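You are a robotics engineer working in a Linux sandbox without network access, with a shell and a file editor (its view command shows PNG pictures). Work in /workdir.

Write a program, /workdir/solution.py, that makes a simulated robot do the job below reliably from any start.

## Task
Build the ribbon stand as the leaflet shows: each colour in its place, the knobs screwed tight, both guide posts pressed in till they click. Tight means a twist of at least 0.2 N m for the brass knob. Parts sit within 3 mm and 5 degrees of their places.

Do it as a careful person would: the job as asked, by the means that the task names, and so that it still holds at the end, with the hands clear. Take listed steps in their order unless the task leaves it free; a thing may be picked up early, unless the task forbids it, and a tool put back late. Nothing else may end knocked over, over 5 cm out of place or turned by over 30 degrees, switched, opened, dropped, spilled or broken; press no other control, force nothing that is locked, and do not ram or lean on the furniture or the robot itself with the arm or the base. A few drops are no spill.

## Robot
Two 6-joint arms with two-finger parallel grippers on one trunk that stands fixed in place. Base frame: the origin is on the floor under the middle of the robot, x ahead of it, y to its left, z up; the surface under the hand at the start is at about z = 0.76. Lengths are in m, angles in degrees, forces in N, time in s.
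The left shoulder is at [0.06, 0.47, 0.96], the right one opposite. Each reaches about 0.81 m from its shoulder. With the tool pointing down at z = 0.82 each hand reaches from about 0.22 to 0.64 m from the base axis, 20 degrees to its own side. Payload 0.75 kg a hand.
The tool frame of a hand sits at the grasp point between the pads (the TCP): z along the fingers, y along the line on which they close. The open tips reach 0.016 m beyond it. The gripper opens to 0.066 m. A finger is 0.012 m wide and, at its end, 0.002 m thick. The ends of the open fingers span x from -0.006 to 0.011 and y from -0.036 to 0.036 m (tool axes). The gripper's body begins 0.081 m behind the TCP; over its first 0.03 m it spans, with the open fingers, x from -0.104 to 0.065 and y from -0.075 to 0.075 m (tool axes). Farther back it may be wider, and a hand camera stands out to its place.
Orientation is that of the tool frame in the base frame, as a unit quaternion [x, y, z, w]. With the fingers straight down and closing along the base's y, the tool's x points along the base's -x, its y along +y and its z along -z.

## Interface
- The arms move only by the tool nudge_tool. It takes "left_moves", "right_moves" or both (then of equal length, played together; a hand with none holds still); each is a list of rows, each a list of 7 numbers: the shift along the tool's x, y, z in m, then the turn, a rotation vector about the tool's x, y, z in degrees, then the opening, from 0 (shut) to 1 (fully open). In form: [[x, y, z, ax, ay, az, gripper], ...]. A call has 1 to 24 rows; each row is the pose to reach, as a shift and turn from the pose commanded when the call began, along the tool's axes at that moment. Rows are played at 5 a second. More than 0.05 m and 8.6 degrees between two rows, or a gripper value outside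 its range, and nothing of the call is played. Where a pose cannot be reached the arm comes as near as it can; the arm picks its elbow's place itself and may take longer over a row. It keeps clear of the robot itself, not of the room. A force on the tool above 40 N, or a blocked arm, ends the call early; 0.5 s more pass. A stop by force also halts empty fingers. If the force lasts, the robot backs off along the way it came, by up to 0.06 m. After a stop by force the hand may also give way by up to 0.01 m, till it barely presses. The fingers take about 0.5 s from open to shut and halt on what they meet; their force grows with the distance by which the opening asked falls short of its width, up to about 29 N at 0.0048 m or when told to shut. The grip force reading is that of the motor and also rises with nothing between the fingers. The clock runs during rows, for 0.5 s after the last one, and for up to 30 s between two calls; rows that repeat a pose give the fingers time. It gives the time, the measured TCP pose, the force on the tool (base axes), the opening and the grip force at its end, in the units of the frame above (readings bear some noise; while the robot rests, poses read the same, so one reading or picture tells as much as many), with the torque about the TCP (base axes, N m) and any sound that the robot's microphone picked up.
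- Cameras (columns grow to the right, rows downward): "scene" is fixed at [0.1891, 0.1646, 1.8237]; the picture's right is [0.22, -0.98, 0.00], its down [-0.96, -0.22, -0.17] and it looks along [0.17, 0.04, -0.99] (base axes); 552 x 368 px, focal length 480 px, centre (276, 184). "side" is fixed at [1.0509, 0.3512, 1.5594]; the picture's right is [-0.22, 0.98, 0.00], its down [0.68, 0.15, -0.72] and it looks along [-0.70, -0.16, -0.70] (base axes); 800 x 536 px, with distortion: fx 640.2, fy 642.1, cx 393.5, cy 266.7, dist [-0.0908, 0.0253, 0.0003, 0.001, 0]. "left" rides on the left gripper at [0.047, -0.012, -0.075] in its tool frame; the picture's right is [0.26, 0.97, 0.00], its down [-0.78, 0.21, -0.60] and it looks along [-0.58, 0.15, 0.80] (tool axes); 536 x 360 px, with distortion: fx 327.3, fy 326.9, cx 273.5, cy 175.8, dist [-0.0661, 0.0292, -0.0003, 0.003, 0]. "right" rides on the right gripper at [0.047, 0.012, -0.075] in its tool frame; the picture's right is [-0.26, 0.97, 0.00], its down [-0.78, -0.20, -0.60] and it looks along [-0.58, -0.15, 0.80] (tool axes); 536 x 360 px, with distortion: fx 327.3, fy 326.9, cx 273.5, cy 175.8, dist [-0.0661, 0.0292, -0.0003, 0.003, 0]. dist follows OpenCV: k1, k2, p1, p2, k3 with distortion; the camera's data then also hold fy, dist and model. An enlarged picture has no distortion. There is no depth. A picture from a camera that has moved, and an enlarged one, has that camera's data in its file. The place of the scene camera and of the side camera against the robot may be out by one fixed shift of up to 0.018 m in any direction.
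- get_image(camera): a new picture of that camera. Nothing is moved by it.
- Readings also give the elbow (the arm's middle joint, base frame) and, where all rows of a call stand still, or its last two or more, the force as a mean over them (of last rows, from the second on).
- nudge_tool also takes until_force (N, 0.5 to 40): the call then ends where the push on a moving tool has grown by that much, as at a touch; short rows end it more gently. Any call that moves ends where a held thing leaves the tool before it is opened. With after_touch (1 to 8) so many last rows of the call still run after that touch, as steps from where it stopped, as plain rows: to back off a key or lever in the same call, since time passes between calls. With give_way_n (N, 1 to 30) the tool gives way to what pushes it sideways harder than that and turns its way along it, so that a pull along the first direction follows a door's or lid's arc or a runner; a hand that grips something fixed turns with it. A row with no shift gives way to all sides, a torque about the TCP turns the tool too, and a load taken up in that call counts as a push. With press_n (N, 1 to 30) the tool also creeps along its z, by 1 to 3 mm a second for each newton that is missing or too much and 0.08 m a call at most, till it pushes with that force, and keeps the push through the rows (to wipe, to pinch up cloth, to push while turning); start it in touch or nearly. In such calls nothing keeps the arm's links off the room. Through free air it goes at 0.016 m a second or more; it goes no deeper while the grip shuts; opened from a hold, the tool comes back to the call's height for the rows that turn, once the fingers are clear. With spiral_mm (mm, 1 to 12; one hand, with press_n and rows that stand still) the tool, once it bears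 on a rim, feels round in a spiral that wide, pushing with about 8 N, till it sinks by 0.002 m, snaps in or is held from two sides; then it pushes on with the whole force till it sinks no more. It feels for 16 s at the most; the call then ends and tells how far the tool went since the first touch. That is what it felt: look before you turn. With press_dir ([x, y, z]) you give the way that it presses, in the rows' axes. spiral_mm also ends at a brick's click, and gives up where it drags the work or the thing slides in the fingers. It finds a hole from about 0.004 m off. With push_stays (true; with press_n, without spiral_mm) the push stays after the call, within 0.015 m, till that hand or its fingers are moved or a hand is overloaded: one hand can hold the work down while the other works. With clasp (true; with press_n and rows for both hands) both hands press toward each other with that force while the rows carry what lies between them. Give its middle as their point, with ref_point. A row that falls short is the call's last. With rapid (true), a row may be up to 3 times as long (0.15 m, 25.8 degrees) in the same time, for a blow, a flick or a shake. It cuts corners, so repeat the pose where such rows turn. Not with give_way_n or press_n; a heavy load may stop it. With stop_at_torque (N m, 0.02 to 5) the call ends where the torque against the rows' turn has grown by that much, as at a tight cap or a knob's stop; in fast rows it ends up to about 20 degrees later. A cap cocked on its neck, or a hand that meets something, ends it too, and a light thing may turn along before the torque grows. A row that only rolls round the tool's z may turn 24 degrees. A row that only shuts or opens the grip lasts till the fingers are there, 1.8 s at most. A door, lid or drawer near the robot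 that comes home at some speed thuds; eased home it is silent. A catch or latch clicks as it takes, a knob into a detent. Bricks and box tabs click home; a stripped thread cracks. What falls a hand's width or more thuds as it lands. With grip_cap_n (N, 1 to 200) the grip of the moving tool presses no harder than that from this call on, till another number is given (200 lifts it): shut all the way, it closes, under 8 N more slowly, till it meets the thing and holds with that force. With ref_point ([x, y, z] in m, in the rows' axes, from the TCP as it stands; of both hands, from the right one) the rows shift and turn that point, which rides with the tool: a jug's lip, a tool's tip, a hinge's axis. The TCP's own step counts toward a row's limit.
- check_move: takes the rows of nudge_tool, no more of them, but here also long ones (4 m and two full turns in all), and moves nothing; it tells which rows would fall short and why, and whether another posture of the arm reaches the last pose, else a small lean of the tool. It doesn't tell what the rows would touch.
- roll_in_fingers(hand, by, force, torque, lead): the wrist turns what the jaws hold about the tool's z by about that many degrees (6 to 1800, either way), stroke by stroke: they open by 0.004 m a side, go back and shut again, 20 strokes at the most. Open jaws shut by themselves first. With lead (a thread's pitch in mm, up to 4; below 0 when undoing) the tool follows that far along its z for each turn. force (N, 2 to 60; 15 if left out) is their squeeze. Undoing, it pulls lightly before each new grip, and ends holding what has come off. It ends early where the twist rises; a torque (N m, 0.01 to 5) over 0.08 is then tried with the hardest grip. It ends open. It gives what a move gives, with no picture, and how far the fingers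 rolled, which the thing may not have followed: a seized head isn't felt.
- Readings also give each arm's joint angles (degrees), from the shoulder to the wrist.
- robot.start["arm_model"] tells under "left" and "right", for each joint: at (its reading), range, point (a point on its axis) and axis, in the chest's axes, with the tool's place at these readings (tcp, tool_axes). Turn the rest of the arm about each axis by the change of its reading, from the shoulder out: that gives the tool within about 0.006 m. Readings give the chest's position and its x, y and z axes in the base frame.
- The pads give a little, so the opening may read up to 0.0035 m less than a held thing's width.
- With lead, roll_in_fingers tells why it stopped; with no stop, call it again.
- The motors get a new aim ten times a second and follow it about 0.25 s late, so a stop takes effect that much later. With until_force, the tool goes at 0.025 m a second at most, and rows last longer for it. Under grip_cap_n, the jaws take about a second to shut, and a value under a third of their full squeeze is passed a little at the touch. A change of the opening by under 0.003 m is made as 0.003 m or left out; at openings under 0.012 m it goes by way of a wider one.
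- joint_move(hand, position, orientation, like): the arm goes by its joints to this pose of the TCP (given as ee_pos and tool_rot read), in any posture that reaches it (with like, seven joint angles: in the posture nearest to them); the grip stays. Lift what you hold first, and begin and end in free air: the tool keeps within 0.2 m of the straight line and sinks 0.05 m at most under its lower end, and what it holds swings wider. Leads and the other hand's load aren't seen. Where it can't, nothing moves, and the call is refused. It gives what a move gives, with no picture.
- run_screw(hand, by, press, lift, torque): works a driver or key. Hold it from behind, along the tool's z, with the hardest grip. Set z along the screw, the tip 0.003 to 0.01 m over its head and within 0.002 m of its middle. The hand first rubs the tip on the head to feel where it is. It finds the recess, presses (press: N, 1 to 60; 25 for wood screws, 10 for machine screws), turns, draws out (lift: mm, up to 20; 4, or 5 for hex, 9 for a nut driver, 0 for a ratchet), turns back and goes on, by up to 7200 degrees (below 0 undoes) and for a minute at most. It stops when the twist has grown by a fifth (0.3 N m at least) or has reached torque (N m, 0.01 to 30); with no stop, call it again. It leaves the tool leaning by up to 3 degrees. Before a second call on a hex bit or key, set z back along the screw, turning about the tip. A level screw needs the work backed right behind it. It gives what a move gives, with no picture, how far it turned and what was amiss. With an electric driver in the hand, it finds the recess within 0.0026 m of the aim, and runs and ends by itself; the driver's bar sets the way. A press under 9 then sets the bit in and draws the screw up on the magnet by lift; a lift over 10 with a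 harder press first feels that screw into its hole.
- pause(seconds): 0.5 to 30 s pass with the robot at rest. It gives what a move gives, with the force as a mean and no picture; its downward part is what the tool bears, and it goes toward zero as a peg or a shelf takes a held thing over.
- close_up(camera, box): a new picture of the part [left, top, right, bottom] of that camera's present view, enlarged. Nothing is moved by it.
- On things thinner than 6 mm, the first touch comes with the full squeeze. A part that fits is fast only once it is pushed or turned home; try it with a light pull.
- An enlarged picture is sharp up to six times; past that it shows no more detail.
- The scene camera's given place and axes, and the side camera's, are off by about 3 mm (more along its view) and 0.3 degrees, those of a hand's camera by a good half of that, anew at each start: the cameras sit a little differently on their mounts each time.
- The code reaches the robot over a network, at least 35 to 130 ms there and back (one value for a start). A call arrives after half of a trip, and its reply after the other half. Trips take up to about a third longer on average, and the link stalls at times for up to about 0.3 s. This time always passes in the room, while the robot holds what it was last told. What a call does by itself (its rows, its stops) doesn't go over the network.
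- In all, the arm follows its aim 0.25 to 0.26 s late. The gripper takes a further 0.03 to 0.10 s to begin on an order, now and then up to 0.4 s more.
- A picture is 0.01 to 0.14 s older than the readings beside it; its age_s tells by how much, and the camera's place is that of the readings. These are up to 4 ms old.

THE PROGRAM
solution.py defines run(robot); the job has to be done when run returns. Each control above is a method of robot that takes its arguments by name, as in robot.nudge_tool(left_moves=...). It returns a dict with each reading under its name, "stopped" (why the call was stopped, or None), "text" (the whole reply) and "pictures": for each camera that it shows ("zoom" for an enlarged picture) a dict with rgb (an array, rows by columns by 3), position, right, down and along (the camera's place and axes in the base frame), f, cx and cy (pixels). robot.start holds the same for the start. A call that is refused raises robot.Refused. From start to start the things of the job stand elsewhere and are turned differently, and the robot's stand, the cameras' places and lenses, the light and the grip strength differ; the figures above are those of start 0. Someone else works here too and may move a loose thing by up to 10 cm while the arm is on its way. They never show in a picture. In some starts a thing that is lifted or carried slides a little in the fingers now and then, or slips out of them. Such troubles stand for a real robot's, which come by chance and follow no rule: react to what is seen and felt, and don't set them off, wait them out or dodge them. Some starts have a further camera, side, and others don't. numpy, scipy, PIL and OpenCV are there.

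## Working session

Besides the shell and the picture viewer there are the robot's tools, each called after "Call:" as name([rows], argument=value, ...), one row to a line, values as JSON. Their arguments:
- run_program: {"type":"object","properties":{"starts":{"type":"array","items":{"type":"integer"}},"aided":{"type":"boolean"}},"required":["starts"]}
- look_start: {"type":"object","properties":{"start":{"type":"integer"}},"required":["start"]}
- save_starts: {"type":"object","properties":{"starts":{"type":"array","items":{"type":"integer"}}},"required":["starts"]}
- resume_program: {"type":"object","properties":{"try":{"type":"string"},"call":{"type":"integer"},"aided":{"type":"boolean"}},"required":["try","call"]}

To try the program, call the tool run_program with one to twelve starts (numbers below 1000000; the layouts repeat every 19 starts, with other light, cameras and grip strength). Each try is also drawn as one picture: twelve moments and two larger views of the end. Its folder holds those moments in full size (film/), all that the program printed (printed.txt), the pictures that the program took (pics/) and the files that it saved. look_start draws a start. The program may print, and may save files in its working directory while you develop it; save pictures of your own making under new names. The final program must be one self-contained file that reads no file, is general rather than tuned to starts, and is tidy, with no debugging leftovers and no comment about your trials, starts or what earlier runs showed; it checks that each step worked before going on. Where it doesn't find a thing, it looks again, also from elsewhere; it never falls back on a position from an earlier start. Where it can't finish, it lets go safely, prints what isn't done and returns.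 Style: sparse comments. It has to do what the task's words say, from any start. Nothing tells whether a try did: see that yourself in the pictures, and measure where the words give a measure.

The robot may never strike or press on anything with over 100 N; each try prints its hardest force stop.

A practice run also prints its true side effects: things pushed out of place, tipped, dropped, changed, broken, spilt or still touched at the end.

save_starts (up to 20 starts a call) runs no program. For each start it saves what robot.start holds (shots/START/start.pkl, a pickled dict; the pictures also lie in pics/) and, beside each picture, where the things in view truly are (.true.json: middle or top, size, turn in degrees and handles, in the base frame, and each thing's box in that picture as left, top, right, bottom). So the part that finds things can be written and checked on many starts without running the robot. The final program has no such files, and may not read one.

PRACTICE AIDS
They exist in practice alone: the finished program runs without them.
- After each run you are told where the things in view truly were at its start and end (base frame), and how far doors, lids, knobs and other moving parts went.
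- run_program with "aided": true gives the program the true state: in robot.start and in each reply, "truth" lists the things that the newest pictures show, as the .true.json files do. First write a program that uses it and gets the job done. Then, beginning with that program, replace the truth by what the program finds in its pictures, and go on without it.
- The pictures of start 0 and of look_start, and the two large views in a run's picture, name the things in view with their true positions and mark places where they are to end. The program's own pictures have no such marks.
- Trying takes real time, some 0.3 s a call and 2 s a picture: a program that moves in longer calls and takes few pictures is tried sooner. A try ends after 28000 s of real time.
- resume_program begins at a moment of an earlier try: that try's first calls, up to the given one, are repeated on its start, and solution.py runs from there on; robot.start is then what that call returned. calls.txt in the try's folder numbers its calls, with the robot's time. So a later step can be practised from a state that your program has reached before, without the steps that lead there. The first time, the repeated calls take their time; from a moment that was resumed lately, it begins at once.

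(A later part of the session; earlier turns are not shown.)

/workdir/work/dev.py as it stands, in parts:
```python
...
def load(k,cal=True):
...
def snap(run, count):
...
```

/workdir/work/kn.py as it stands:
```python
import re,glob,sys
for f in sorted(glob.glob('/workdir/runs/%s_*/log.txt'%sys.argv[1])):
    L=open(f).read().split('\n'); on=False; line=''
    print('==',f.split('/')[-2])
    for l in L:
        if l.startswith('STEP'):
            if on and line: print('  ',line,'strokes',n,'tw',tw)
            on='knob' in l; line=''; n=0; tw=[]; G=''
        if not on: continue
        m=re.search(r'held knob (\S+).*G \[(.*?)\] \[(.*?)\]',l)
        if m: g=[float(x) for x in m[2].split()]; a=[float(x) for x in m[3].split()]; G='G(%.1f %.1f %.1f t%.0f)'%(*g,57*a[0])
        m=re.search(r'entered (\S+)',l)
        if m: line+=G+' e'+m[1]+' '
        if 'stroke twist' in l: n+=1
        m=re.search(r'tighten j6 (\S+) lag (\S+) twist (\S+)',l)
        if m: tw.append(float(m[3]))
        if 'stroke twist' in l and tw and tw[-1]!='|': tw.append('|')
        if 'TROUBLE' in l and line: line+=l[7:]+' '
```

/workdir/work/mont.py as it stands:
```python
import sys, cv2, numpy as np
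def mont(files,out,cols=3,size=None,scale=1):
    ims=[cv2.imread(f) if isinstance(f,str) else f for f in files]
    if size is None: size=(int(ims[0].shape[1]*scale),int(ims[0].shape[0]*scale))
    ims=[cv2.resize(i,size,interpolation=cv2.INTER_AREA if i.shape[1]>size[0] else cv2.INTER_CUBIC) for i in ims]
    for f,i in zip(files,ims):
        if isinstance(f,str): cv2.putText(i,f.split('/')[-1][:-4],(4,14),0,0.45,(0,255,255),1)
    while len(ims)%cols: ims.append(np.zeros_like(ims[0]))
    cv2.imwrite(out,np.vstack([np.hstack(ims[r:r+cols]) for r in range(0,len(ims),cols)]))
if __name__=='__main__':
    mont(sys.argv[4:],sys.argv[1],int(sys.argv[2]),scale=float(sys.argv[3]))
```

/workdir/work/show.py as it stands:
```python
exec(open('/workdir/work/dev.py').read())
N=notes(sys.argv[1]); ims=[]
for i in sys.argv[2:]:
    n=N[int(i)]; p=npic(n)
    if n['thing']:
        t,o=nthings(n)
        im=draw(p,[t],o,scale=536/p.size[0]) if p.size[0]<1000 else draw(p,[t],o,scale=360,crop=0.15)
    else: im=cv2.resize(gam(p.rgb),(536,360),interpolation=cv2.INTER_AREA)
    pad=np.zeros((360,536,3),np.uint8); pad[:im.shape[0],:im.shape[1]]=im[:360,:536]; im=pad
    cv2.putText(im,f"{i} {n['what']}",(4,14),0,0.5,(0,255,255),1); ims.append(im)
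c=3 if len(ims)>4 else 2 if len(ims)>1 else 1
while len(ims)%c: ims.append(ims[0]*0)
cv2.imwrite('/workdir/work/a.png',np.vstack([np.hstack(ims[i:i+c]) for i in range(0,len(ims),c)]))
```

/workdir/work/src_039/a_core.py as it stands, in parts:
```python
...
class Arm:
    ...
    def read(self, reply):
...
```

View /workdir/work/a.png

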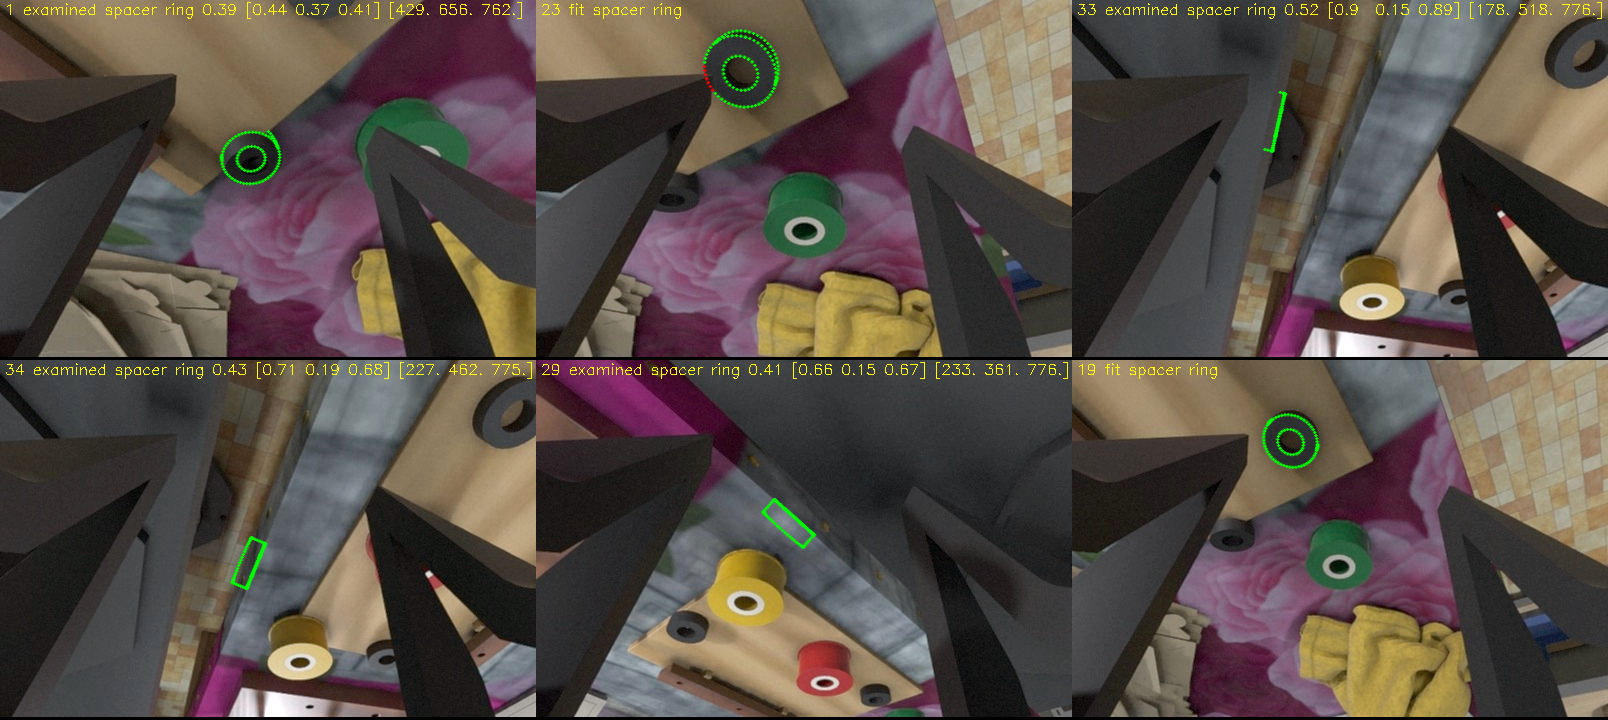

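```bash
cd /workdir && cat > work/c4.py <<'EOF'
exec(open('/workdir/work/dev.py').read())
j=snap('039_start1974',133); a=j.left
print(a.limits.T, a.offset)
D,L=pickle.load(open('/workdir/runs/039_start1974/data.pkl','rb'))
for d in D:
    if 140<=d[1]<=160: print(d[0],d[1],d[3],d[4],np.round(1000*d[7][:3,3]),d[7][:3,2])
EOF
python work/c4.py
```

```text
[[-175. -104.    2. -175. -105. -175.]
 [ 175.   70.  178.  175.  126.  175.]] [ 1.23  0.89 -0.62 -4.31 -1.55  0.64]
left 140 [-32.73  -9.66 132.56   4.77  57.8   13.97] [-26.76   2.69 132.34   3.87  45.46  18.45] [288. 607. 901.] [ 0.01  0.   -1.  ]
left 143 [-34.14   0.85 131.73   4.5   49.03  12.74] [-28.24  13.2  128.73   3.09  38.58  17.88] [302. 625. 854.] [-0. -0. -1.]
left 146 [-33.15   2.18 131.62   3.84  46.45  13.96] [-27.44  14.97 128.52   2.35  36.12  18.86] [309. 626. 848.] [ 0.01  0.01 -1.  ]
left 147 [-32.51  -1.94 127.92   3.41  58.23  14.77] [-26.67   8.87 125.84   2.26  48.01  19.47] [303. 620. 884.] [-0.05 -0.01 -1.  ]
left 148 [-32.43  -4.11 121.51   5.15  62.89  15.03] [-26.82   6.   120.84   4.06  52.06  19.22] [328. 629. 924.] [ 0.02 -0.   -1.  ]
left 149 [-32.35  -5.71 116.13   3.26  73.9   15.03] [-26.82   2.05 116.97   2.38  63.7   19.12] [319. 630. 958.] [-0.05 -0.01 -1.  ]
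left 150 [-32.7   -8.37 112.37   5.24  77.74  14.92] [-26.74  -1.87 114.32   4.13  66.46  19.15] [325. 628. 991.] [ 0.   -0.02 -1.  ]
left 151 [-33.36 -14.73 109.9    4.05  83.92  14.14] [-26.54  -9.77 114.07   2.42  72.71  19.29] [ 307.  626. 1037.] [ 0.03  0.02 -1.  ]
left 152 [-33.21 -20.79 105.99   3.73  97.08  14.45] [-25.86 -17.51 112.66   2.43  85.67  19.88] [ 270.  603. 1086.] [-0.02 -0.   -1.  ]
left 153 [-33.78 -31.58 103.75   5.41 109.9   14.55] [-23.98 -30.09 113.28   4.15  97.65  21.66] [ 215.  564. 1139.] [-0.   -0.02 -1.  ]
left 155 [-43.3  -29.24  92.11   6.25 119.63   7.7 ] [-32.34 -29.8  103.16   4.89 107.51  15.78] [ 193.  581. 1188.] [ 0.   -0.04 -1.  ]
left 156 [-43.93 -29.23  91.78   6.56 119.74   7.41] [-32.34 -29.8  103.16   4.89 107.51  15.78] [ 192.  582. 1190.] [ 0.01 -0.04 -1.  ]
left 157 [-49.32 -25.84  83.99   6.43 125.55   6.62] [-42.77 -24.57  87.01   6.94 121.49   8.11] [ 181.  595. 1215.] [-0.01 -0.05 -1.  ]
left 159 [-100.09   -6.57   83.94    3.13  101.94   -4.78] [-91.76  -6.33  88.55   2.91  97.77  -1.78] [   5.  794. 1129.] [-0.03  0.03 -1.  ]
```

```bash
cd /workdir && cat > work/c4.py <<'EOF'
exec(open('/workdir/work/dev.py').read())
D,L=pickle.load(open('/workdir/runs/039_start1974/data.pkl','rb'))
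for d in D:
    if d[0]=='left' and 55<=d[1]<=145: print(d[0],d[1],d[3],d[3]-d[4],np.round(1000*d[7][:3,3]),d[5])
EOF
python work/c4.py; grep HEARD runs/039_start1974/log.txt | head -8 | cut -c1-250; grep -h HEARD runs/039_*/log.txt | grep -v "snap\|click\|thud" | cut -c1-190 | head -40
```

```text
left 55 [ -37.37    7.29  102.15    0.22   70.58 -127.17] [-0.15  0.3  -0.39 -0.04  0.44  0.31] [362. 700. 950.] [1.5 1.3 4.2]
left 58 [ -21.71    4.95  109.61    0.95   50.82 -152.29] [-0.14  2.08 -0.03  0.1   0.08  0.  ] [440. 619. 935.] [10.7  5.1  0.3]
left 61 [-18.29 -17.58 125.34  -0.36  71.83  -8.26] [-0.01  1.52 -0.23 -0.05 -0.18 -0.08] [300. 551. 972.] [8.  4.2 0.9]
left 64 [  7.97   1.12 111.48   0.45  66.77 103.01] [-0.45 -0.27  1.06  0.1   0.15 -0.44] [401. 421. 943.] [-8.6  2.2 -1.3]
left 67 [  0.35  11.77  98.44  21.22  71.   -86.61] [ 0.2   0.01  0.92 -0.24 -0.14  0.46] [460. 399. 950.] [-4.6 -1.7  0.3]
left 68 [  0.3   11.81  98.41  21.35  71.04 -86.83] [ 0.14  0.04  0.88 -0.12 -0.11  0.23] [461. 399. 950.] [-3.9 -1.6  0.4]
left 71 [ 31.47  -4.08 108.68   0.09  75.66  51.45] [-0.1   1.76 -0.02  0.11 -0.3  -0.08] [339. 299. 988.] [ 9.2 -4.9  0.5]
left 74 [ 23.25  17.84  88.03   0.02  73.94 144.28] [ 0.16  0.31  0.58  0.09  0.1  -0.58] [462. 297. 945.] [-10.4   4.1  -2.2]
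left 75 [ 22.43  19.7   86.23   0.05  73.89 152.31] [ 0.03  0.36  0.47  0.12  0.19 -0.32] [472. 300. 940.] [-11.8   3.9  -2.7]
left 78 [29.48 19.09 87.82 -0.13 73.27 57.49] [-0.21  2.03  0.22 -0.04 -0.08  0.45] [444. 254. 937.] [10.  -4.8  0.5]
left 79 [ 36.69  18.2   89.3   -0.17  72.84 -37.62] [-0.14  2.12  0.2  -0.04 -0.07  0.4 ] [409. 210. 936.] [ 9.6 -6.6  0.3]
left 80 [ 38.39  18.03  89.6   -0.19  73.04 -61.41] [-0.22  2.19  0.12 -0.06  0.24  0.37] [399. 202. 936.] [ 6.  -4.2 -1.3]
left 83 [ 52.38   3.45 107.7   -0.53  58.63  32.44] [-0.27  1.99  0.04  0.03  0.07 -0.43] [301. 160. 951.] [ 7.2 -8.8  0.4]
left 86 [ 48.78  42.18  48.46   0.21  89.73 118.78] [ 0.13  0.31  0.92  0.   -0.1  -0.26] [418.  60. 939.] [-12.3  13.8  -3.4]
left 89 [50.6  42.55 48.95 -0.43 79.19 23.69] [-0.13  0.66  0.26  0.04  0.21  0.28] [428.  24. 936.] [-2.7  5.1  1. ]
left 90 [ 52.35  42.54  49.84  -1.05  68.3  -71.42] [-0.11  0.65  0.85  0.01 -0.08  0.34] [436. -13. 940.] [-0.7  0.1  1.3]
left 91 [ 52.64  42.58  49.73  -1.14  66.58 -87.26] [-0.1   0.69  0.69  0.02 -0.04  0.36] [438. -19. 942.] [-5.7  6.9 -0.8]
left 94 [59.05 37.59 59.17  0.02 83.55  8.96] [-0.11  2.89 -0.34 -0.15  0.06 -0.3 ] [331.  18. 926.] [  8.8 -13.1  -0.9]
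left 97 [  5.    -0.3  113.39 -16.48  78.39  69.99] [ 0.13  1.97 -0.28  0.13  0.02 -0.39] [361. 500. 954.] [10.2 -2.1  0.4]
left 100 [-92.46 -10.26  88.94   4.06 101.74  -2.27] [ 0.71  1.07  1.34 -0.4  -0.32  0.58] [  52.  777. 1123.] [ 0.1 -0.4 -5.8]
left 101 [-27.74  11.38 117.6    4.67  52.58   3.08] [-0.16 -0.04  0.23  0.02 -0.06 -0.13] [377. 626. 851.] [1.  1.6 4.3]
left 104 [-36.78  20.54 102.28   4.36  58.3  -96.46] [ 0.02 -0.07  0.84  0.22  0.24 -0.26] [399. 712. 854.] [-5.1 -5.   0.1]
left 107 [ 19.49  -6.06 140.27   4.14  46.68 -10.04] [ 0.2  -0.25 -0.31 -0.05  0.34  0.08] [292. 382. 854.] [ 1.9 -0.7  5.1]
left 110 [ 31.8    3.31 129.04   4.6   48.53  92.2 ] [-0.22  0.03  0.61 -0.1   0.01 -0.42] [314. 304. 852.] [-3.7  4.5  2.2]
left 113 [ 24.61 -35.89 151.1    4.49  65.39  57.82] [  1.08 -17.79  -2.08   0.24  19.03   3.6 ] [195. 404. 911.] [ 6.9 -3.9 -0.1]
left 116 [ -9.09 -34.97 151.22   4.54  65.24 -66.06] [ -5.75 -18.57  -1.8    0.39  19.73  -3.44] [207. 489. 908.] [-0.8 -1.2  5.6]
left 119 [-89.49  -7.89  83.5    4.79 108.82 -17.  ] [ -7.77   3.36 -12.8    0.57  11.57  -6.12] [  71.  772. 1139.] [ 0.3 -8.8 -8. ]
left 120 [-100.39   -1.83   71.79    4.67  114.44   -7.38] [ -7.23   5.9  -15.92   0.48  12.16  -5.17] [   9.  792. 1163.] [ 2.8 -9.5 -9.2]
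left 136 [-11.73  10.83  81.4    5.5   90.86  19.05] [-3.58 -7.19 -1.3   1.1   8.55 -1.38] [ 466.  541. 1029.] [2.2 0.7 4.9]
left 137 [30.09 16.18 89.26  4.84 75.78 33.15] [-0.14 -9.82  2.66  0.51  6.24  1.55] [430. 242. 948.] [ 0.7 -1.2  3.7]
left 140 [-32.73  -9.66 132.56   4.77  57.8   13.97] [ -5.97 -12.35   0.22   0.9   12.33  -4.48] [288. 607. 901.] [0.6 0.7 5.4]
left 143 [-34.14   0.85 131.73   4.5   49.03  12.74] [ -5.9  -12.35   3.     1.41  10.44  -5.14] [302. 625. 854.] [-6.2 -2.7  1.8]
  HEARD 113 222.1 ["left hand out of reach, approached as far as the arm can: row 8 (row 8: the arm would meet the robot's body; short by 0.014 m and 3.0 degrees)"] {'left hand out of reach, approached as far as the arm can': "row 8 (row 8: the arm w
  HEARD 157 318.3 ['left hand out of reach, approached as far as the arm can: row 2 (row 2: joint 5 at its end (1 is at the shoulder); short by 0.033 m and 5.0 degrees)'] {'left hand out of reach, approached as far as the arm can': 'row 2 (row 2: joi
  HEARD 694 1140.3 ['stopped in row 24 (left hand): the torque grew by the amount asked; the commanded pose is now the measured one'] {}
  HEARD 855 1436.6 ['stopped in row 24 (left hand): the torque grew by the amount asked; the commanded pose is now the measured one'] {}
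  HEARD 998 1705.8 ['stopped in row 5 (left hand): the torque grew by the amount asked; the commanded pose is now the measured one'] {}
  HEARD 677 1087.4 ['stopped in row 17 (left hand): the torque grew by the amount asked; the commanded pose is now the measured one'] {}
  HEARD 701 1111.1 ['stopped in row 3 (left hand): the torque grew by the amount asked; the commanded pose is now the measured one'] {}
  HEARD 727 1134.9 ['stopped in row 2 (left hand): the torque grew by the amount asked; the commanded pose is now the measured one'] {}
  HEARD 888 1421.5 ['stopped in row 20 (left hand): the torque grew by the amount asked; the commanded pose is now the measured one'] {}
  HEARD 951 1488.5 ['stopped in row 3 (left hand): the torque grew by the amount asked; the commanded pose is now the measured one'] {}
  HEARD 974 1510.0 ['stopped in row 2 (left hand): the torque grew by the amount asked; the commanded pose is now the measured one'] {}
  HEARD 1138 1830.9 ['stopped in row 22 (left hand): the torque grew by the amount asked; the commanded pose is now the measured one'] {}
  HEARD 1356 2170.1 ['stops so far: 1, the hardest at 40 N', 'stopped in row 2 (left hand): the force on the tool passed its limit at 40 N (the readings are from after the stop); the command
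  HEARD 1357 2171.2 ['stops so far: 1, the hardest at 40 N'] {'stops so far': '1, the hardest at 40 N'}
  HEARD 1358 2171.9 ['stops so far: 1, the hardest at 40 N'] {'stops so far': '1, the hardest at 40 N'}
  HEARD 1359 2173.3 ['stops so far: 1, the hardest at 40 N'] {'stops so far': '1, the hardest at 40 N'}
  HEARD 1360 2174.5 ['stops so far: 1, the hardest at 40 N'] {'stops so far': '1, the hardest at 40 N'}
  HEARD 1361 2175.6 ['stops so far: 1, the hardest at 40 N'] {'stops so far': '1, the hardest at 40 N'}
  HEARD 1362 2176.5 ['stops so far: 1, the hardest at 40 N'] {'stops so far': '1, the hardest at 40 N'}
  HEARD 1363 2181.9 ['stops so far: 1, the hardest at 40 N'] {'stops so far': '1, the hardest at 40 N'}
  HEARD 1364 2184.5 ['stops so far: 1, the hardest at 40 N'] {'stops so far': '1, the hardest at 40 N'}
  HEARD 1380 2193.7 ['stops so far: 1, the hardest at 40 N'] {'stops so far': '1, the hardest at 40 N'}
  HEARD 1381 2196.3 ['stops so far: 1, the hardest at 40 N'] {'stops so far': '1, the hardest at 40 N'}
  HEARD 1382 2197.3 ['stops so far: 1, the hardest at 40 N'] {'stops so far': '1, the hardest at 40 N'}
  HEARD 1384 2201.4 ['stops so far: 1, the hardest at 40 N'] {'stops so far': '1, the hardest at 40 N'}
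  HEARD 1385 2202.4 ['stops so far: 1, the hardest at 40 N'] {'stops so far': '1, the hardest at 40 N'}
  HEARD 1387 2207.9 ['stops so far: 1, the hardest at 40 N'] {'stops so far': '1, the hardest at 40 N'}
  HEARD 1388 2209.3 ['stops so far: 1, the hardest at 40 N'] {'stops so far': '1, the hardest at 40 N'}
  HEARD 1389 2210.3 ['stops so far: 1, the hardest at 40 N'] {'stops so far': '1, the hardest at 40 N'}
  HEARD 1391 2216.0 ['stops so far: 1, the hardest at 40 N'] {'stops so far': '1, the hardest at 40 N'}
  HEARD 1392 2218.4 ['stops so far: 1, the hardest at 40 N'] {'stops so far': '1, the hardest at 40 N'}
  HEARD 1393 2219.1 ['stops so far: 1, the hardest at 40 N'] {'stops so far': '1, the hardest at 40 N'}
  HEARD 1394 2220.7 ['stops so far: 1, the hardest at 40 N'] {'stops so far': '1, the hardest at 40 N'}
  HEARD 1395 2222.1 ['stops so far: 1, the hardest at 40 N'] {'stops so far': '1, the hardest at 40 N'}
  HEARD 1396 2223.0 ['stops so far: 1, the hardest at 40 N'] {'stops so far': '1, the hardest at 40 N'}
  HEARD 1397 2224.0 ['stops so far: 1, the hardest at 40 N'] {'stops so far': '1, the hardest at 40 N'}
  HEARD 1398 2224.9 ['stops so far: 1, the hardest at 40 N'] {'stops so far': '1, the hardest at 40 N'}
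  HEARD 1399 2225.9 ['stops so far: 1, the hardest at 40 N'] {'stops so far': '1, the hardest at 40 N'}
  HEARD 1400 2226.9 ['stops so far: 1, the hardest at 40 N'] {'stops so far': '1, the hardest at 40 N'}
  HEARD 1401 2227.9 ['stops so far: 1, the hardest at 40 N'] {'stops so far': '1, the hardest at 40 N'}
  HEARD 1402 2228.8 ['stops so far: 1, the hardest at 40 N'] {'stops so far': '1, the hardest at 40 N'}
  HEARD 1403 2229.8 ['stops so far: 1, the hardest at 40 N'] {'stops so far': '1, the hardest at 40 N'}
```

```bash
cd /workdir && L=runs/039_start1963/log.txt; n=$(grep -n "STEP top bar False" $L | cut -d: -f1); sed -n "$n,+62p" $L | cut -c1-180; grep -n "TROUBLE\|plan\|relay\|topple" $L | tail -24 | cut -c1-150
```

```text
STEP top bar False
  SNAP 471 step 728.7 cpu 45
  plan 0 0.0
  #83 fit base 0.65 [ 0.5  0.1 -0.3] [-0.1 -0.1 -0.2] 
  #84 fit top bar 0.49 [-1.1 -0.2  0.2] [1.2 0.8 1. ] 
  #85 fit top bar 0.55 [-0.  -0.3  0.4] [-0.4  0.2  0. ] 
    settled 0 [-0.29  0.45] above -0.0 askew -0.08
    settled 0 [-0.43  0.62] above 4.5 askew -0.09
    sunk 1 above -0.2 beyond -0.02 [-5.2 -1.2  3. ]
  gripped 0.0236 23.9 [ 0.46 -1.23 -0.11]
  #86 held top bar 0.62 [-0.4  0.1 -0.1] [0.1 0.  0.1] G [ 2.1 -0.  16.5] [-0.    0.01 -1.  ] w 23.6
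  SNAP 489 fetched 756.9 cpu 46
  #87 held top bar 0.68 [0.4 0.1 0.3] [ 0.1 -0.4 -0.3] G [ 2.5  0.1 16.8] [ 0.01  0.01 -1.  ] w 23.6
  #88 fit base 0.59 [1.5 0.1 0.2] [ 0.  -0.1 -0. ] 
    settled 5 [-0.   -0.07] above 2.3 askew -0.13
    sunk 3 above 4.1 beyond 1.12 [-4.5  1.9 12.9]
  entered -1.9 [ 0.94  1.24 14.82]
  #89 held top bar 0.68 [ 0.1 -0.   0. ] [ 0.  -0.6  0.2] G [ 2.5  0.  16.8] [ 0.02  0.01 -1.  ] w 23.6
  #90 fit base 0.31 [ 0.8 -0.4  0.2] [-0.  -0.   0.3] 
  #91 fit base 0.82 [ 0.8 -0.   5.4] [ 0.   0.  -0.6] 
    settled 9 [ 0.39 -0.54] above 5.1 askew 0.16
    sunk 1 above -1.1 beyond 0.00 [-5.5  2.8  1.5]
  entered -7.1 [-0.31 -0.1   9.62]
    lowered [0.54 0.08 5.39]
    sunk 1 above 9.5 beyond 1.13 [-11.    6.7  11.1]
  #92 fit base 0.29 [ 0.  -0.5  0.5] [ 0.1  0.2 -0.3] 
  #93 fit base 0.71 [-2.4  0.3 -4.9] [0.2 0.1 0.6] 
  #94 fit top bar 0.33 [-0.7 -0.7  1.2] [-0.4 -0.6 -0.1] 
TROUBLE the top bar is not in its place
  #95 survey
  #96 fit base 0.65 [-0.  -0.6 -0.9] [-0.1 -0.   0.2] 
STEP top bar True
  SNAP 544 step 814.2 cpu 50
  #97 fit base 0.65 [-0.2  0.2  0.4] [-0.2  0.1 -0.2] 
  #98 examined top bar 0.20 [0.31 0.24 0.21] [487. 205. 851.] 0.09 [0. 0. 0.] [0. 0. 0.] 
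  found guide post [('0.43', [422.0, -92.0, 774.0], '0.01'), ('0.40', [395.0, -60.0, 774.0], '0.01'), ('0.30', [401.0, -42.0, 771.0], '0.20'), ('0.24', [416.0, -113.0, 774.0], '-0.
    peg 17.5 -5.5
  #99 examined guide post 0.63 [0.71 0.58 0.69] [421. -94. 776.] 0.36 [0. 0. 0.] [0. 0. 0.] 
    peg 16.7 -4.8
  #100 examined guide post 0.64 [0.71 0.58 0.7 ] [421. -94. 776.] 0.36 [0. 0. 0.] [0. 0. 0.] 
    peg 0.4 0.8
  #101 examined guide post 0.55 [0.67 0.66 0.45] [394. -64. 774.] 0.33 [0. 0. 0.] [0. 0. 0.] 
    peg -1.5 11.5
  #102 examined guide post 0.35 [0.52 0.33 0.37] [399. -54. 776.] 0.36 [0. 0. 0.] [0. 0. 0.] 
    peg 0.6 -0.0
  #103 examined guide post 0.36 [0.51 0.37 0.35] [ 416. -110.  772.] 0.23 [0. 0. 0.] [0. 0. 0.] 
  found guide post [('0.27', [396.0, -64.0, 775.0], '-0.04'), ('0.18', [396.0, -46.0, 794.0], '0.93'), ('0.00', [349.0, -140.0, 797.0], '1.00'), ('0.00', [441.0, -143.0, 800.0], '0
    peg 1.3 -6.0
  #104 examined guide post 0.56 [0.53 0.65 0.47] [396. -63. 776.] 0.26 [0. 0. 0.] [0. 0. 0.] 
    peg 1.3 -6.1
  #105 examined guide post 0.56 [0.52 0.65 0.48] [396. -63. 776.] 0.26 [0. 0. 0.] [0. 0. 0.] 
    peg -0.0 -5.1
  #106 examined guide post 0.35 [0.45 0.31 0.4 ] [396. -47. 792.] 0.21 [0. 0. 0.] [0. 0. 0.] 
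  found top bar [('0.53', [583.0, 219.0, 769.0], '0.98'), ('0.31', [576.0, 268.0, 770.0], '0.14')]
  found top bar [('0.39', [578.0, 193.0, 777.0], '-0.19'), ('0.35', [574.0, 246.0, 770.0], '0.27'), ('0.28', [585.0, 224.0, 770.0], '0.99'), ('0.23', [591.0, 271.0, 765.0], '1.00')
  #107 examined top bar 0.46 [0.52 0.51 0.41] [583. 220. 772.] 0.69 [0. 0. 0.] [0. 0. 0.] 
  #108 examined top bar 0.40 [0.52 0.43 0.36] [578. 195. 779.] 0.58 [0. 0. 0.] [0. 0. 0.] 
  #109 examined top bar 0.43 [0.56 0.58 0.29] [568. 247. 770.] 0.20 [0. 0. 0.] [0. 0. 0.] 
  #110 examined top bar 0.36 [0.36 0.51 0.21] [579. 219. 773.] 0.60 [0. 0. 0.] [0. 0. 0.] 
  plan None inf
TROUBLE there is no way to take the top bar
  #111 survey
  #112 fit base 0.70 [ 0.2 -0.4 -0.5] [-0.1 -0.1  0.1] 
221:  plan 45 6.4
243:  plan 0 0.0
269:TROUBLE the top bar is not in its place
300:  plan None inf
301:TROUBLE there is no way to take the top bar
331:  plan None inf
332:TROUBLE there is no way to take the top bar
360:  plan None inf
361:TROUBLE there is no way to take the top bar
391:  plan None inf
392:TROUBLE there is no way to take the top bar
420:  plan None inf
421:TROUBLE there is no way to take the top bar
451:  plan None inf
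452:TROUBLE there is no way to take the top bar
480:  plan None inf
481:TROUBLE there is no way to take the top bar
511:  topple left [-29.97   1.41   0.  ]
559:  topple left [-29.99   0.75   0.  ]
620:  topple left [-29.99   0.61   0.  ]
683:  plan -10 5.1
694:TROUBLE the left arm was stopped: stopped in row 5 (left hand): the held thing left the tool; the commanded pose is now the measured one
751:  plan None inf
752:TROUBLE there is no way to take the top bar
```

```bash
cd /workdir && python work/show.py 039_start1963 84 86 88 91 93 107
```

```text
(no output)
```

View /workdir/work/a.png

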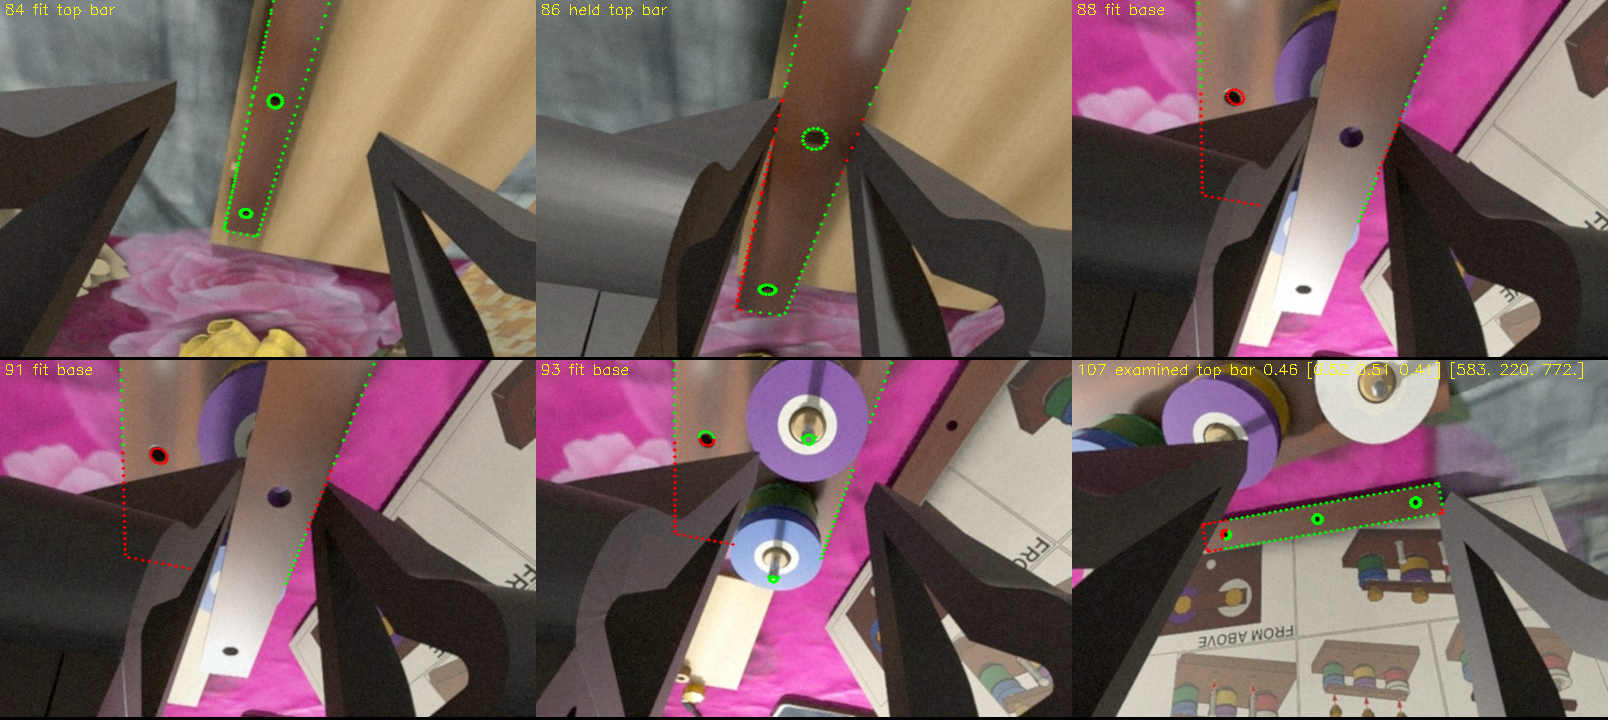

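```bash
cd /workdir && L=runs/039_start1968/log.txt; n=$(grep -n "held thing left" $L | head -1 | cut -d: -f1); sed -n "$((n-22)),+50p" $L | grep -v "peg\|guide post" | cut -c1-180; python work/kn.py 039
```

```text
  relay right 0 0.1 [320.    -0.   767.03] [0. 0. 1.]
  #140 fit knob 0.69 [-0.6  0.2  0.9] [0.5 1.6 2.5] 
  #142 fit knob 0.77 [-0.2  0.4  0.6] [ 0.1  0.5 -0.1] 
    settled 0 [-0.02  0.07] above -0.0 askew -0.12
    settled 0 [-0.73 -0.45] above 5.4 askew 0.37
    sunk 2 above -0.2 beyond 0.12 [-14.6 -13.2   1.4]
  gripped 0.0263 33.2 [-1.15  1.71  0.78]
  #143 held knob 0.73 [-0.5 -0.   0.5] [-0.2 -0.  -0.2] G [ 0.6  0.1 19.7] [ 0.01 -0.01 -1.  ] w 26.3
  #144 held knob 0.78 [-0.3  0.1  0.3] [-0.   0.7  0.1] G [ 0.4  0.1 20. ] [-0.01 -0.01 -1.  ] w 26.3
    settled 0 [-1.46 -1.66] above 8.2 askew 0.16
    sunk 3 above 2.9 beyond 0.77 [ -8.1 -12.1   8.6]
  #145 fit knob 0.76 [-0.2 -0.1  0.1] [-0.6  0.5  0.2] 
  plan 0 0.0
  #146 fit knob 0.79 [-0.1  0.7  0.7] [ 1.2 -1.9  0.4] 
  #147 fit knob 0.74 [0.4 0.  0.1] [ 0.2  1.1 -0.1] 
    settled 1 [0.52 0.7 ] above 0.8 askew 0.31
    settled 3 [ 0.82 -0.86] above 4.7 askew -0.01
    sunk 1 above -1.3 beyond -0.11 [-0.6  1.7  2. ]
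  gripped 0.0261 32.9 [ 1.72 -1.66  1.07]
  #148 held knob 0.83 [-0.8 -0.2  0.9] [ 0.1  0.  -0.1] G [-2.9 -0.1 19.8] [ 0.02 -0.01 -1.  ] w 26.1
  SNAP 866 fetched 1464.2 cpu 62
  HEARD 867 1466.1 ['stopped in row 5 (left hand): the held thing left the tool; the commanded pose is now the measured one'] {}
TROUBLE the left arm was stopped: stopped in row 5 (left hand): the held thing left the tool; the commanded pose is now the measured one
  #149 survey
  #150 fit base 0.80 [-0.3 -0.2 -0.1] [ 0.  -0.  -0.2] 
STEP knob True
  SNAP 889 step 1482.5 cpu 65
  #151 fit base 0.82 [-0.9 -0.4 -2.7] [ 0.7  0.  -0.3] 
  #152 examined knob 0.17 [0.32 0.18 0.31] [347. 128. 859.] 0.00 [0. 0. 0.] [0. 0. 0.] 
  found knob [('0.49', [335.0, 58.0, 772.0], '-0.04'), ('0.16', [452.0, 814.0, 772.0], '0.20')]
  found knob [('0.40', [336.0, 57.0, 772.0], '0.03'), ('0.03', [327.0, 76.0, 772.0], '0.49')]
  #157 examined knob 0.63 [0.67 0.58 0.67] [335.  58. 774.] 0.34 [0. 0. 0.] [0. 0. 0.] 
  #158 examined knob 0.65 [0.72 0.58 0.72] [335.  58. 774.] 0.34 [0. 0. 0.] [0. 0. 0.] 
  plan None inf
TROUBLE there is no way to take the knob
  #159 survey
  #160 fit base 0.79 [1.  0.1 1.2] [ 0.  -0.   0.3] 
STEP knob True
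  SNAP 939 step 1584.9 cpu 80
  #161 fit base 0.82 [-1.2 -0.1 -1. ] [ 0.   0.1 -0.2] 
  #162 examined knob 0.16 [0.29 0.2  0.24] [347. 128. 858.] 0.00 [0. 0. 0.] [0. 0. 0.] 
== 039_start1957
   G(0.6 0.2 19.7 t0) e-1.8  strokes 7 tw [0.29, 0.31, 0.38, 0.37, 0.34, 0.3, 0.24, 0.3, 0.45, '|']
   G(-2.3 0.2 15.6 t1) e-1.2  strokes 7 tw [0.34, 0.42, 0.5, '|']
   G(-1.2 0.1 20.7 t-1) e-1.8  strokes 7 tw [0.28, 0.36, 0.41, 0.46, '|']
== 039_start1958
   G(-0.8 -0.1 20.7 t-0) e-1.5  strokes 9 tw [0.25, 0.35, 0.26, 0.28, 0.21, 0.19, 0.24, 0.27, 0.31, 0.15, '|', 0.27, 0.31, 0.32, 0.31, 0.21, 0.17, 0.18, 0.16, 0.3, 0.33, '|', 0.12, 0.23, 0.27, 0.26, 0.16, 0.35, 0.31, 0.2, 0.2, 0.23, '|']
   G(-2.0 0.0 18.7 t0) e-1.5  the knob is not on its stud  strokes 7 tw [0.35, 0.26, 0.33, 0.21, 0.18, 0.21, 0.27, 0.01, 0.17, 0.15, '|']
   G(-1.4 -0.2 21.7 t1) e-1.4  strokes 7 tw [0.28, 0.3, 0.27, 0.26, 0.21, 0.23, 0.22, 0.3, 0.33, 0.39, '|']
== 039_start1961
   G(0.9 -0.1 19.0 t-1) e-2.1  strokes 8 tw [0.27, 0.28, 0.31, 0.27, 0.21, 0.23, '|', 0.31, 0.31, 0.29, 0.27, 0.17, 0.19, 0.28, 0.34, 0.37, 0.37, '|']
   G(-0.6 -0.3 19.4 t0) e-1.7  strokes 8 tw [0.3, 0.23, 0.25, 0.15, 0.14, 0.16, 0.26, '|', 0.29, 0.28, 0.26, 0.19, 0.15, 0.25, 0.23, 0.39, 0.36, 0.34, '|']
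   G(0.1 -1.0 20.2 t-1) e-1.3  strokes 9 tw [0.29, 0.23, 0.23, 0.16, 0.1, 0.16, 0.26, 0.3, 0.35, '|', 0.19, 0.13, 0.13, 0.21, 0.3, 0.33, 0.26, 0.28, 0.23, 0.2, '|', 0.17, 0.19, 0.12, 0.22, 0.26, 0.28, 0.31, 0.27, 0.27, 0.25, '|']
== 039_start1963
== 039_start1965
   G(-0.1 -0.2 21.6 t-0) e-0.6  strokes 8 tw [0.33, 0.37, 0.31, 0.3, 0.22, 0.23, 0.26, 0.31, '|', 0.35, 0.33, 0.27, 0.3, 0.16, 0.17, 0.25, 0.27, 0.38, 0.29, '|']
   G(-1.3 -0.0 21.4 t1) e0.2 G(-1.3 -0.0 21.4 t1) e0.9  strokes 9 tw [0.24, 0.35, 0.3, 0.25, 0.2, 0.18, 0.21, 0.33, 0.32, 0.36, '|', 0.31, 0.26, 0.28, 0.25, 0.19, 0.23, 0.28, 0.4, 0.37, 0.27, '|']
   G(-2.1 -0.0 20.9 t1) e0.4 G(-2.0 -0.0 20.9 t1) e1.3 G(-2.1 -0.0 20.9 t0) e0.9  the knob is not on its stud  strokes 1 tw []
   G(-1.4 0.3 19.5 t1) e0.2 G(-0.9 0.3 19.7 t1) e0.1  strokes 8 tw [0.22, 0.33, 0.3, 0.33, 0.33, 0.3, 0.24, 0.33, 0.38, 0.47, '|']
== 039_start1968
   G(0.8 -0.1 23.2 t0) e-2.3  strokes 7 tw [0.18, 0.26, 0.32, 0.36, 0.37, 0.32, 0.39, 0.22, 0.23, 0.29, '|']
   G(-0.8 -0.1 21.0 t0) e-2.7  strokes 7 tw [0.3, 0.35, 0.41, 0.43, '|']
== 039_start1969
   G(-2.4 0.1 16.7 t1) e-1.1  strokes 8 tw [0.31, 0.33, 0.4, 0.47, '|']
   G(0.0 0.5 20.7 t-0) e-2.3  strokes 8 tw [0.23, 0.4, 0.45, '|']
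   G(0.5 0.1 23.0 t1) e-2.7  strokes 7 tw [0.3, 0.29, 0.34, 0.4, 0.38, 0.36, '|']
== 039_start1970
   G(1.1 0.1 17.7 t-0) e-1.6  strokes 9 tw [0.36, 0.34, 0.36, 0.35, 0.17, 0.22, 0.27, 0.21, 0.23, 0.11, '|', 0.21, 0.15, 0.1, 0.17, 0.29, 0.26, 0.26, 0.11, 0.2, 0.23, '|', 0.3, 0.27, 0.41, 0.41, 0.17, 0.26, 0.36, 0.3, 0.37, 0.31, '|']
   G(1.9 0.3 22.2 t-5) e-1.5  strokes 7 tw [0.32, 0.35, 0.35, 0.27, 0.23, 0.21, 0.24, 0.31, 0.29, 0.4, '|']
   G(-1.0 0.2 21.6 t-0) e-1.4  strokes 7 tw [0.33, 0.38, 0.36, 0.31, 0.32, 0.25, 0.16, 0.21, 0.3, 0.37, '|']
== 039_start1972
   G(-0.2 0.2 18.7 t-4) e-0.4  strokes 7 tw [0.26, 0.31, 0.41, 0.4, 0.34, 0.32, 0.3, 0.2, 0.27, 0.27, '|']
   G(-3.0 0.9 17.3 t1) e-1.2  strokes 7 tw [0.28, 0.35, 0.36, 0.46, '|']
   G(1.3 0.5 20.0 t-5) e0.4 G(1.1 0.4 20.2 t-5) e-0.2  strokes 7 tw [0.28, 0.32, 0.28, 0.23, 0.36, 0.4, 0.4, 0.44, '|']
== 039_start1973
   G(0.4 -0.1 16.7 t-1) e-1.8  strokes 7 tw [0.28, 0.18, 0.23, 0.2, 0.22, 0.26, 0.35, 0.43, '|']
   G(1.0 0.0 19.6 t-1) e-2.0  strokes 8 tw [0.28, 0.22, 0.28, 0.17, 0.16, 0.17, 0.21, '|', 0.28, 0.15, 0.18, 0.15, 0.2, 0.21, 0.31, 0.29, 0.36, 0.29, '|']
   G(3.0 -0.3 26.3 t-1) e-0.0 G(2.6 -0.2 27.7 t-2) e-1.4  strokes 9 tw [0.28, 0.28, 0.24, 0.25, 0.26, 0.15, 0.19, 0.18, 0.24, '|', 0.24, 0.29, 0.13, 0.14, 0.17, 0.24, 0.28, 0.32, 0.3, 0.28, '|', 0.29, 0.28, 0.22, 0.2, 0.16, 0.19, 0.22, 0.34, 0.36, 0.29, '|']
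== 039_start1974
== 039_start1975
   G(0.1 0.2 20.8 t-0) e-0.6  strokes 7 tw [0.31, 0.32, 0.4, 0.42, '|']
   G(-1.6 0.3 18.8 t-1) e-1.8  strokes 7 tw [0.38, 0.44, '|']
   G(0.0 -0.0 21.0 t-1) e-0.2 G(0.3 0.0 20.9 t-1) e0.4  strokes 7 tw [0.27, 0.29, 0.37, 0.44, '|']
```

```bash
cd /workdir && L=runs/039_start1958/log.txt; n=$(grep -n "not on its stud" $L | head -1 | cut -d: -f1); sed -n "$((n-26)),+60p" $L | grep -v "peg\|guide post\|HEARD" | cut -c1-150
```

```text
    regrip [-0.64 -0.6   4.67] tilt 1.8
    settled 1 [0.13 0.09] above 3.6 askew 0.64
    sunk 1 above -1.4 beyond -0.02 [-7.9  4.4 -0.2]
    regrip [0.18 0.32 1.44] tilt 1.3
    settled 0 [0.18 0.32] above -0.0 askew 0.00
    push [-10.    7.5   4. ] [487.36 225.53 868.93] 
    push [ 3.7 -0.1 12.5] [487.46 225.63 868.83] 
    push [ 1.8 -0.5  4.2] [486.77 228.29 867.04] 
    push [-4.4  1.6  1.1] [486.7  228.37 866.96] 
    push [ 8.2 -3.5  8.9] [486.7  228.36 866.95] 
    push [ 3.5 -2.6 10.3] [486.7  228.37 866.95] 
    tighten j6 78.2 lag 2.68 twist 0.35 w 26.4 [-0.6 -0.6  7.3]
    tighten j6 81.2 lag 2.68 twist 0.26 w 26.4 [10.5 -4.4 12.6]
    tighten j6 84.3 lag 2.64 twist 0.33 w 26.4 [ 3.2 -1.5 10.2]
    tighten j6 87.7 lag 2.23 twist 0.21 w 26.4 [ 4.  -1.8  8.9]
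    tighten j6 90.6 lag 2.30 twist 0.18 w 26.0 [11.4 -4.8 12.6]
    tighten j6 93.9 lag 2.01 twist 0.21 w 26.0 [ 4.2 -1.8  5.8]
    tighten j6 96.6 lag 2.32 twist 0.27 w 26.0 [1.1 2.1 6.1]
    tighten j6 100.5 lag 1.46 twist 0.01 w 25.6 [-0.5  0.7  5.2]
    tighten j6 102.6 lag 2.30 twist 0.17 w 25.2 [ 5.2 -2.3  6.8]
    tighten j6 105.8 lag 2.14 twist 0.15 w 25.0 [1.  1.4 4.4]
    stroke twist 0.15 w 25.0 [1.  1.4 4.4]
    tips above bar 5.5
    regrip [-4.83 -4.92 -0.24] tilt 0.9
    settled 3 [-0.52 -0.25] above 12.8 askew 0.57
TROUBLE the knob is not on its stud
  #131 survey
  #132 fit base 0.64 [ 9.6 -0.4 -1.6] [-0.   0.1  1.2] 
STEP knob True
  SNAP 932 step 1456.7 cpu 66
  #133 fit base 0.62 [-0.5 -0.2  2. ] [-0.1  0.1  0.2] 
  #134 examined knob 0.67 [0.69 0.68 0.66] [497. 225. 863.] 0.50 [0. 0. 0.] [0. 0. 0.] 
  seat [ 0.28  0.02 -1.46] 1.9
    regrip [ -2.02   2.84 -26.95] tilt 1.1
    settled 0 [0.88 0.77] above 4.6 askew 0.24
    sunk 1 above 0.9 beyond 0.13 [-3.2  2.1  1.6]
    regrip [ 0.83  0.82 -0.85] tilt 0.2
    settled 1 [-0.04 -0.2 ] above -0.2 askew -0.51
    push [-1.6  1.   7.7] [496.5  225.34 871.76] 
    push [-1.3  0.3 10.4] [496.6  225.41 871.65] 
    push [-5.9  2.9  4.8] [496.37 225.21 871.32] 
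    push [ 6.1 -3.1 14.4] [496.42 225.4  871.33] 
    tighten j6 -65.5 lag 2.60 twist 0.25 w 26.4 [-1.3  0.1  8. ]
    tighten j6 -62.9 lag 2.99 twist 0.30 w 26.4 [ 3.5 -0.4  9.7]
    tighten j6 -60.2 lag 3.34 twist 0.37 w 26.4 [ 3.1 -0.7  9.5]
    tighten j6 -57.2 lag 3.33 twist 0.35 w 26.4 [ 2.  -0.7  8.9]
    tighten j6 -53.8 lag 2.91 twist 0.33 w 26.4 [ 5.9 -2.5 10.2]
    tighten j6 -50.9 lag 2.97 twist 0.27 w 26.4 [ 6.  -2.5 10.2]
    tighten j6 -47.8 lag 2.89 twist 0.22 w 26.4 [ 6.1 -2.4  8.5]
    tighten j6 -44.5 lag 2.60 twist 0.23 w 26.4 [ 6.6 -2.9  8.5]
    tighten j6 -41.3 lag 2.44 twist 0.17 w 26.4 [ 5.3 -3.1  8.8]
    tighten j6 -38.8 lag 2.90 twist 0.22 w 26.4 [ 1.5 -1.4  8.3]
    stroke twist 0.22 w 26.4 [ 1.5 -1.4  8.3]
    tips above bar 8.7
    regrip [ 0.66 -0.98  3.13] tilt 0.4
    settled 0 [ 1.63 -0.82] above 0.1 askew 0.65
    sunk 0 above 0.1 beyond 0.00 [ 1.  -1.2 -4.9]
    regrip [ 1.61 -0.81 -0.13] tilt 0.4
    settled 1 [-0.48  0.02] above 0.9 askew -0.13
```

```bash
cd /workdir && L=runs/039_start1958/log.txt; n=$(grep -n "TROUBLE the left arm was stopped" $L | head -1 | cut -d: -f1); sed -n "$((n-32)),+62p" $L | grep -v "peg\|HEARD" | cut -c1-150; tail -22 $L | grep -v HEARD | cut -c1-150
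```

```text
    settled 3 [0.43 0.99] above 4.6 askew -0.96
    sunk 2 above 4.0 beyond 0.80 [ 6.   3.6 12. ]
  gripped 0.0108 20.4 [-0.94  3.69 -4.65]
    slid 0.5540998028403135 0.7091312380891696
  #185 held guide post 0.71 [-1.3 -0.8  3. ] [ 0.1 -8.  -1.5] G [-21.1   0.3  13.3] [ 0.99 -0.04  0.13] w 10.8
  #186 held guide post 0.77 [-0.4  0.1  0.4] [-0.  -0.2  0.3] G [-21.4   0.2  13.6] [ 0.99 -0.03  0.14] w 10.6
  #187 offered post 0.58 [ 2.4 -0.4  0.6] [0.2 0.  0. ] 
  #188 offered post 0.62 [-0.3 -0.2 -0.4] [-0.  -0.2  0.1] 
    settled 2 [0.71 0.41] above 3.8 askew 1.05
    sunk 1 above 0.2 beyond 0.04 [-2.1  1.4  2.5]
  gripped 0.0144 [-0.1  -0.02 -0.14]
  #189 held guide post 0.71 [-0.5  0.   0.9] [-0.9  5.1  0. ] G [ 4.3  0.7 63. ] [-0.08 -0.02 -1.  ] w 14.4
  SNAP 1329 fetched 2139.3 cpu 95
    slid 0.6633874527049264 0.7362897239927032
  #190 held guide post 0.74 [-1.6  0.3  2.3] [-0.3  5.9  0.1] G [ 5.6  1.2 64.9] [-0.18 -0.02 -0.98] w 14.4
  #191 fit base nan [-0. -0.  0.] [-0.   0.   0.1] 
    settled 1 [ 0.11 -0.42] above 6.4 askew 0.25
    sunk 1 above 0.6 beyond -0.89 [-19.4   8.9   0.2]
  entered -9.9 [-0.5   1.06  1.15]
  #192 fit base 0.79 [-0.4  0.1  0.1] [-0.   0.  -0.1] 
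  #193 fit guide post 0.74 [-0.7  0.   0.8] [ 0.6 -0.7  0. ] 
  seat [-0.5   0.46  0.84] 0.9
    settled 1 [-0.71  0.77] above 4.2 askew -0.03
    sunk 4 above 4.5 beyond 0.57 [-16.3   9.3  12.7]
    push [14.  -4.3 20.4] [566.46 208.02 833.55] 
    push [-16.8   9.3  17.3] [566.51 208.02 833.55] 
    push [-5.4  4.6 21.5] [566.55 208.03 833.54] 
    push [15.1 -4.8 28.8] [566.68 208.12 833.47] 
    push [ 1.7  0.3 28.9] [566.64 208.16 833.38] 
    push [-16.6   7.3  26.7] [566.79 208.51 833.39] 
TROUBLE the left arm was stopped: stopped in row 2 (left hand): the force on the tool passed its limit at 40 N (the readings are from after the stop);
  #194 survey
  #195 fit base 0.69 [ 2.1  0.1 -0.9] [0.  0.  0.1] 
STEP guide post True
  SNAP 1379 step 2184.5 cpu 98
  #196 fit base 0.76 [-1.3 -0.   0.1] [-0.1  0.3 -0.2] 
  #197 examined guide post 0.63 [0.71 0.59 0.68] [564. 209. 803.] 0.20 [0. 0. 0.] [0. 0. 0.] 
  seat [0.05 0.11 1.08] 1.1
    settled 0 [0.2  0.76] above 6.8 askew -0.24
    push [20.7 -8.7 32.9] [564.78 210.45 832.5 ] 
    push [-10.1   5.4  24.3] [564.46 210.55 832.78] 
    push [ 2.9 -0.7 32. ] [564.37 210.65 832.78] 
    push [ 6.5 -2.4 35.4] [564.38 210.75 832.68] 
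  #214 fit base 0.82 [-0.1  0.1 -0. ] [ 0.  -0.  -0.2] 
  #215 fit guide post 0.67 [-1.5 -0.7  0.6] [-0.   0.4 -0. ] 
  seat [-1.65  0.44  0.62] 0.4
CPU 116.74889901
```

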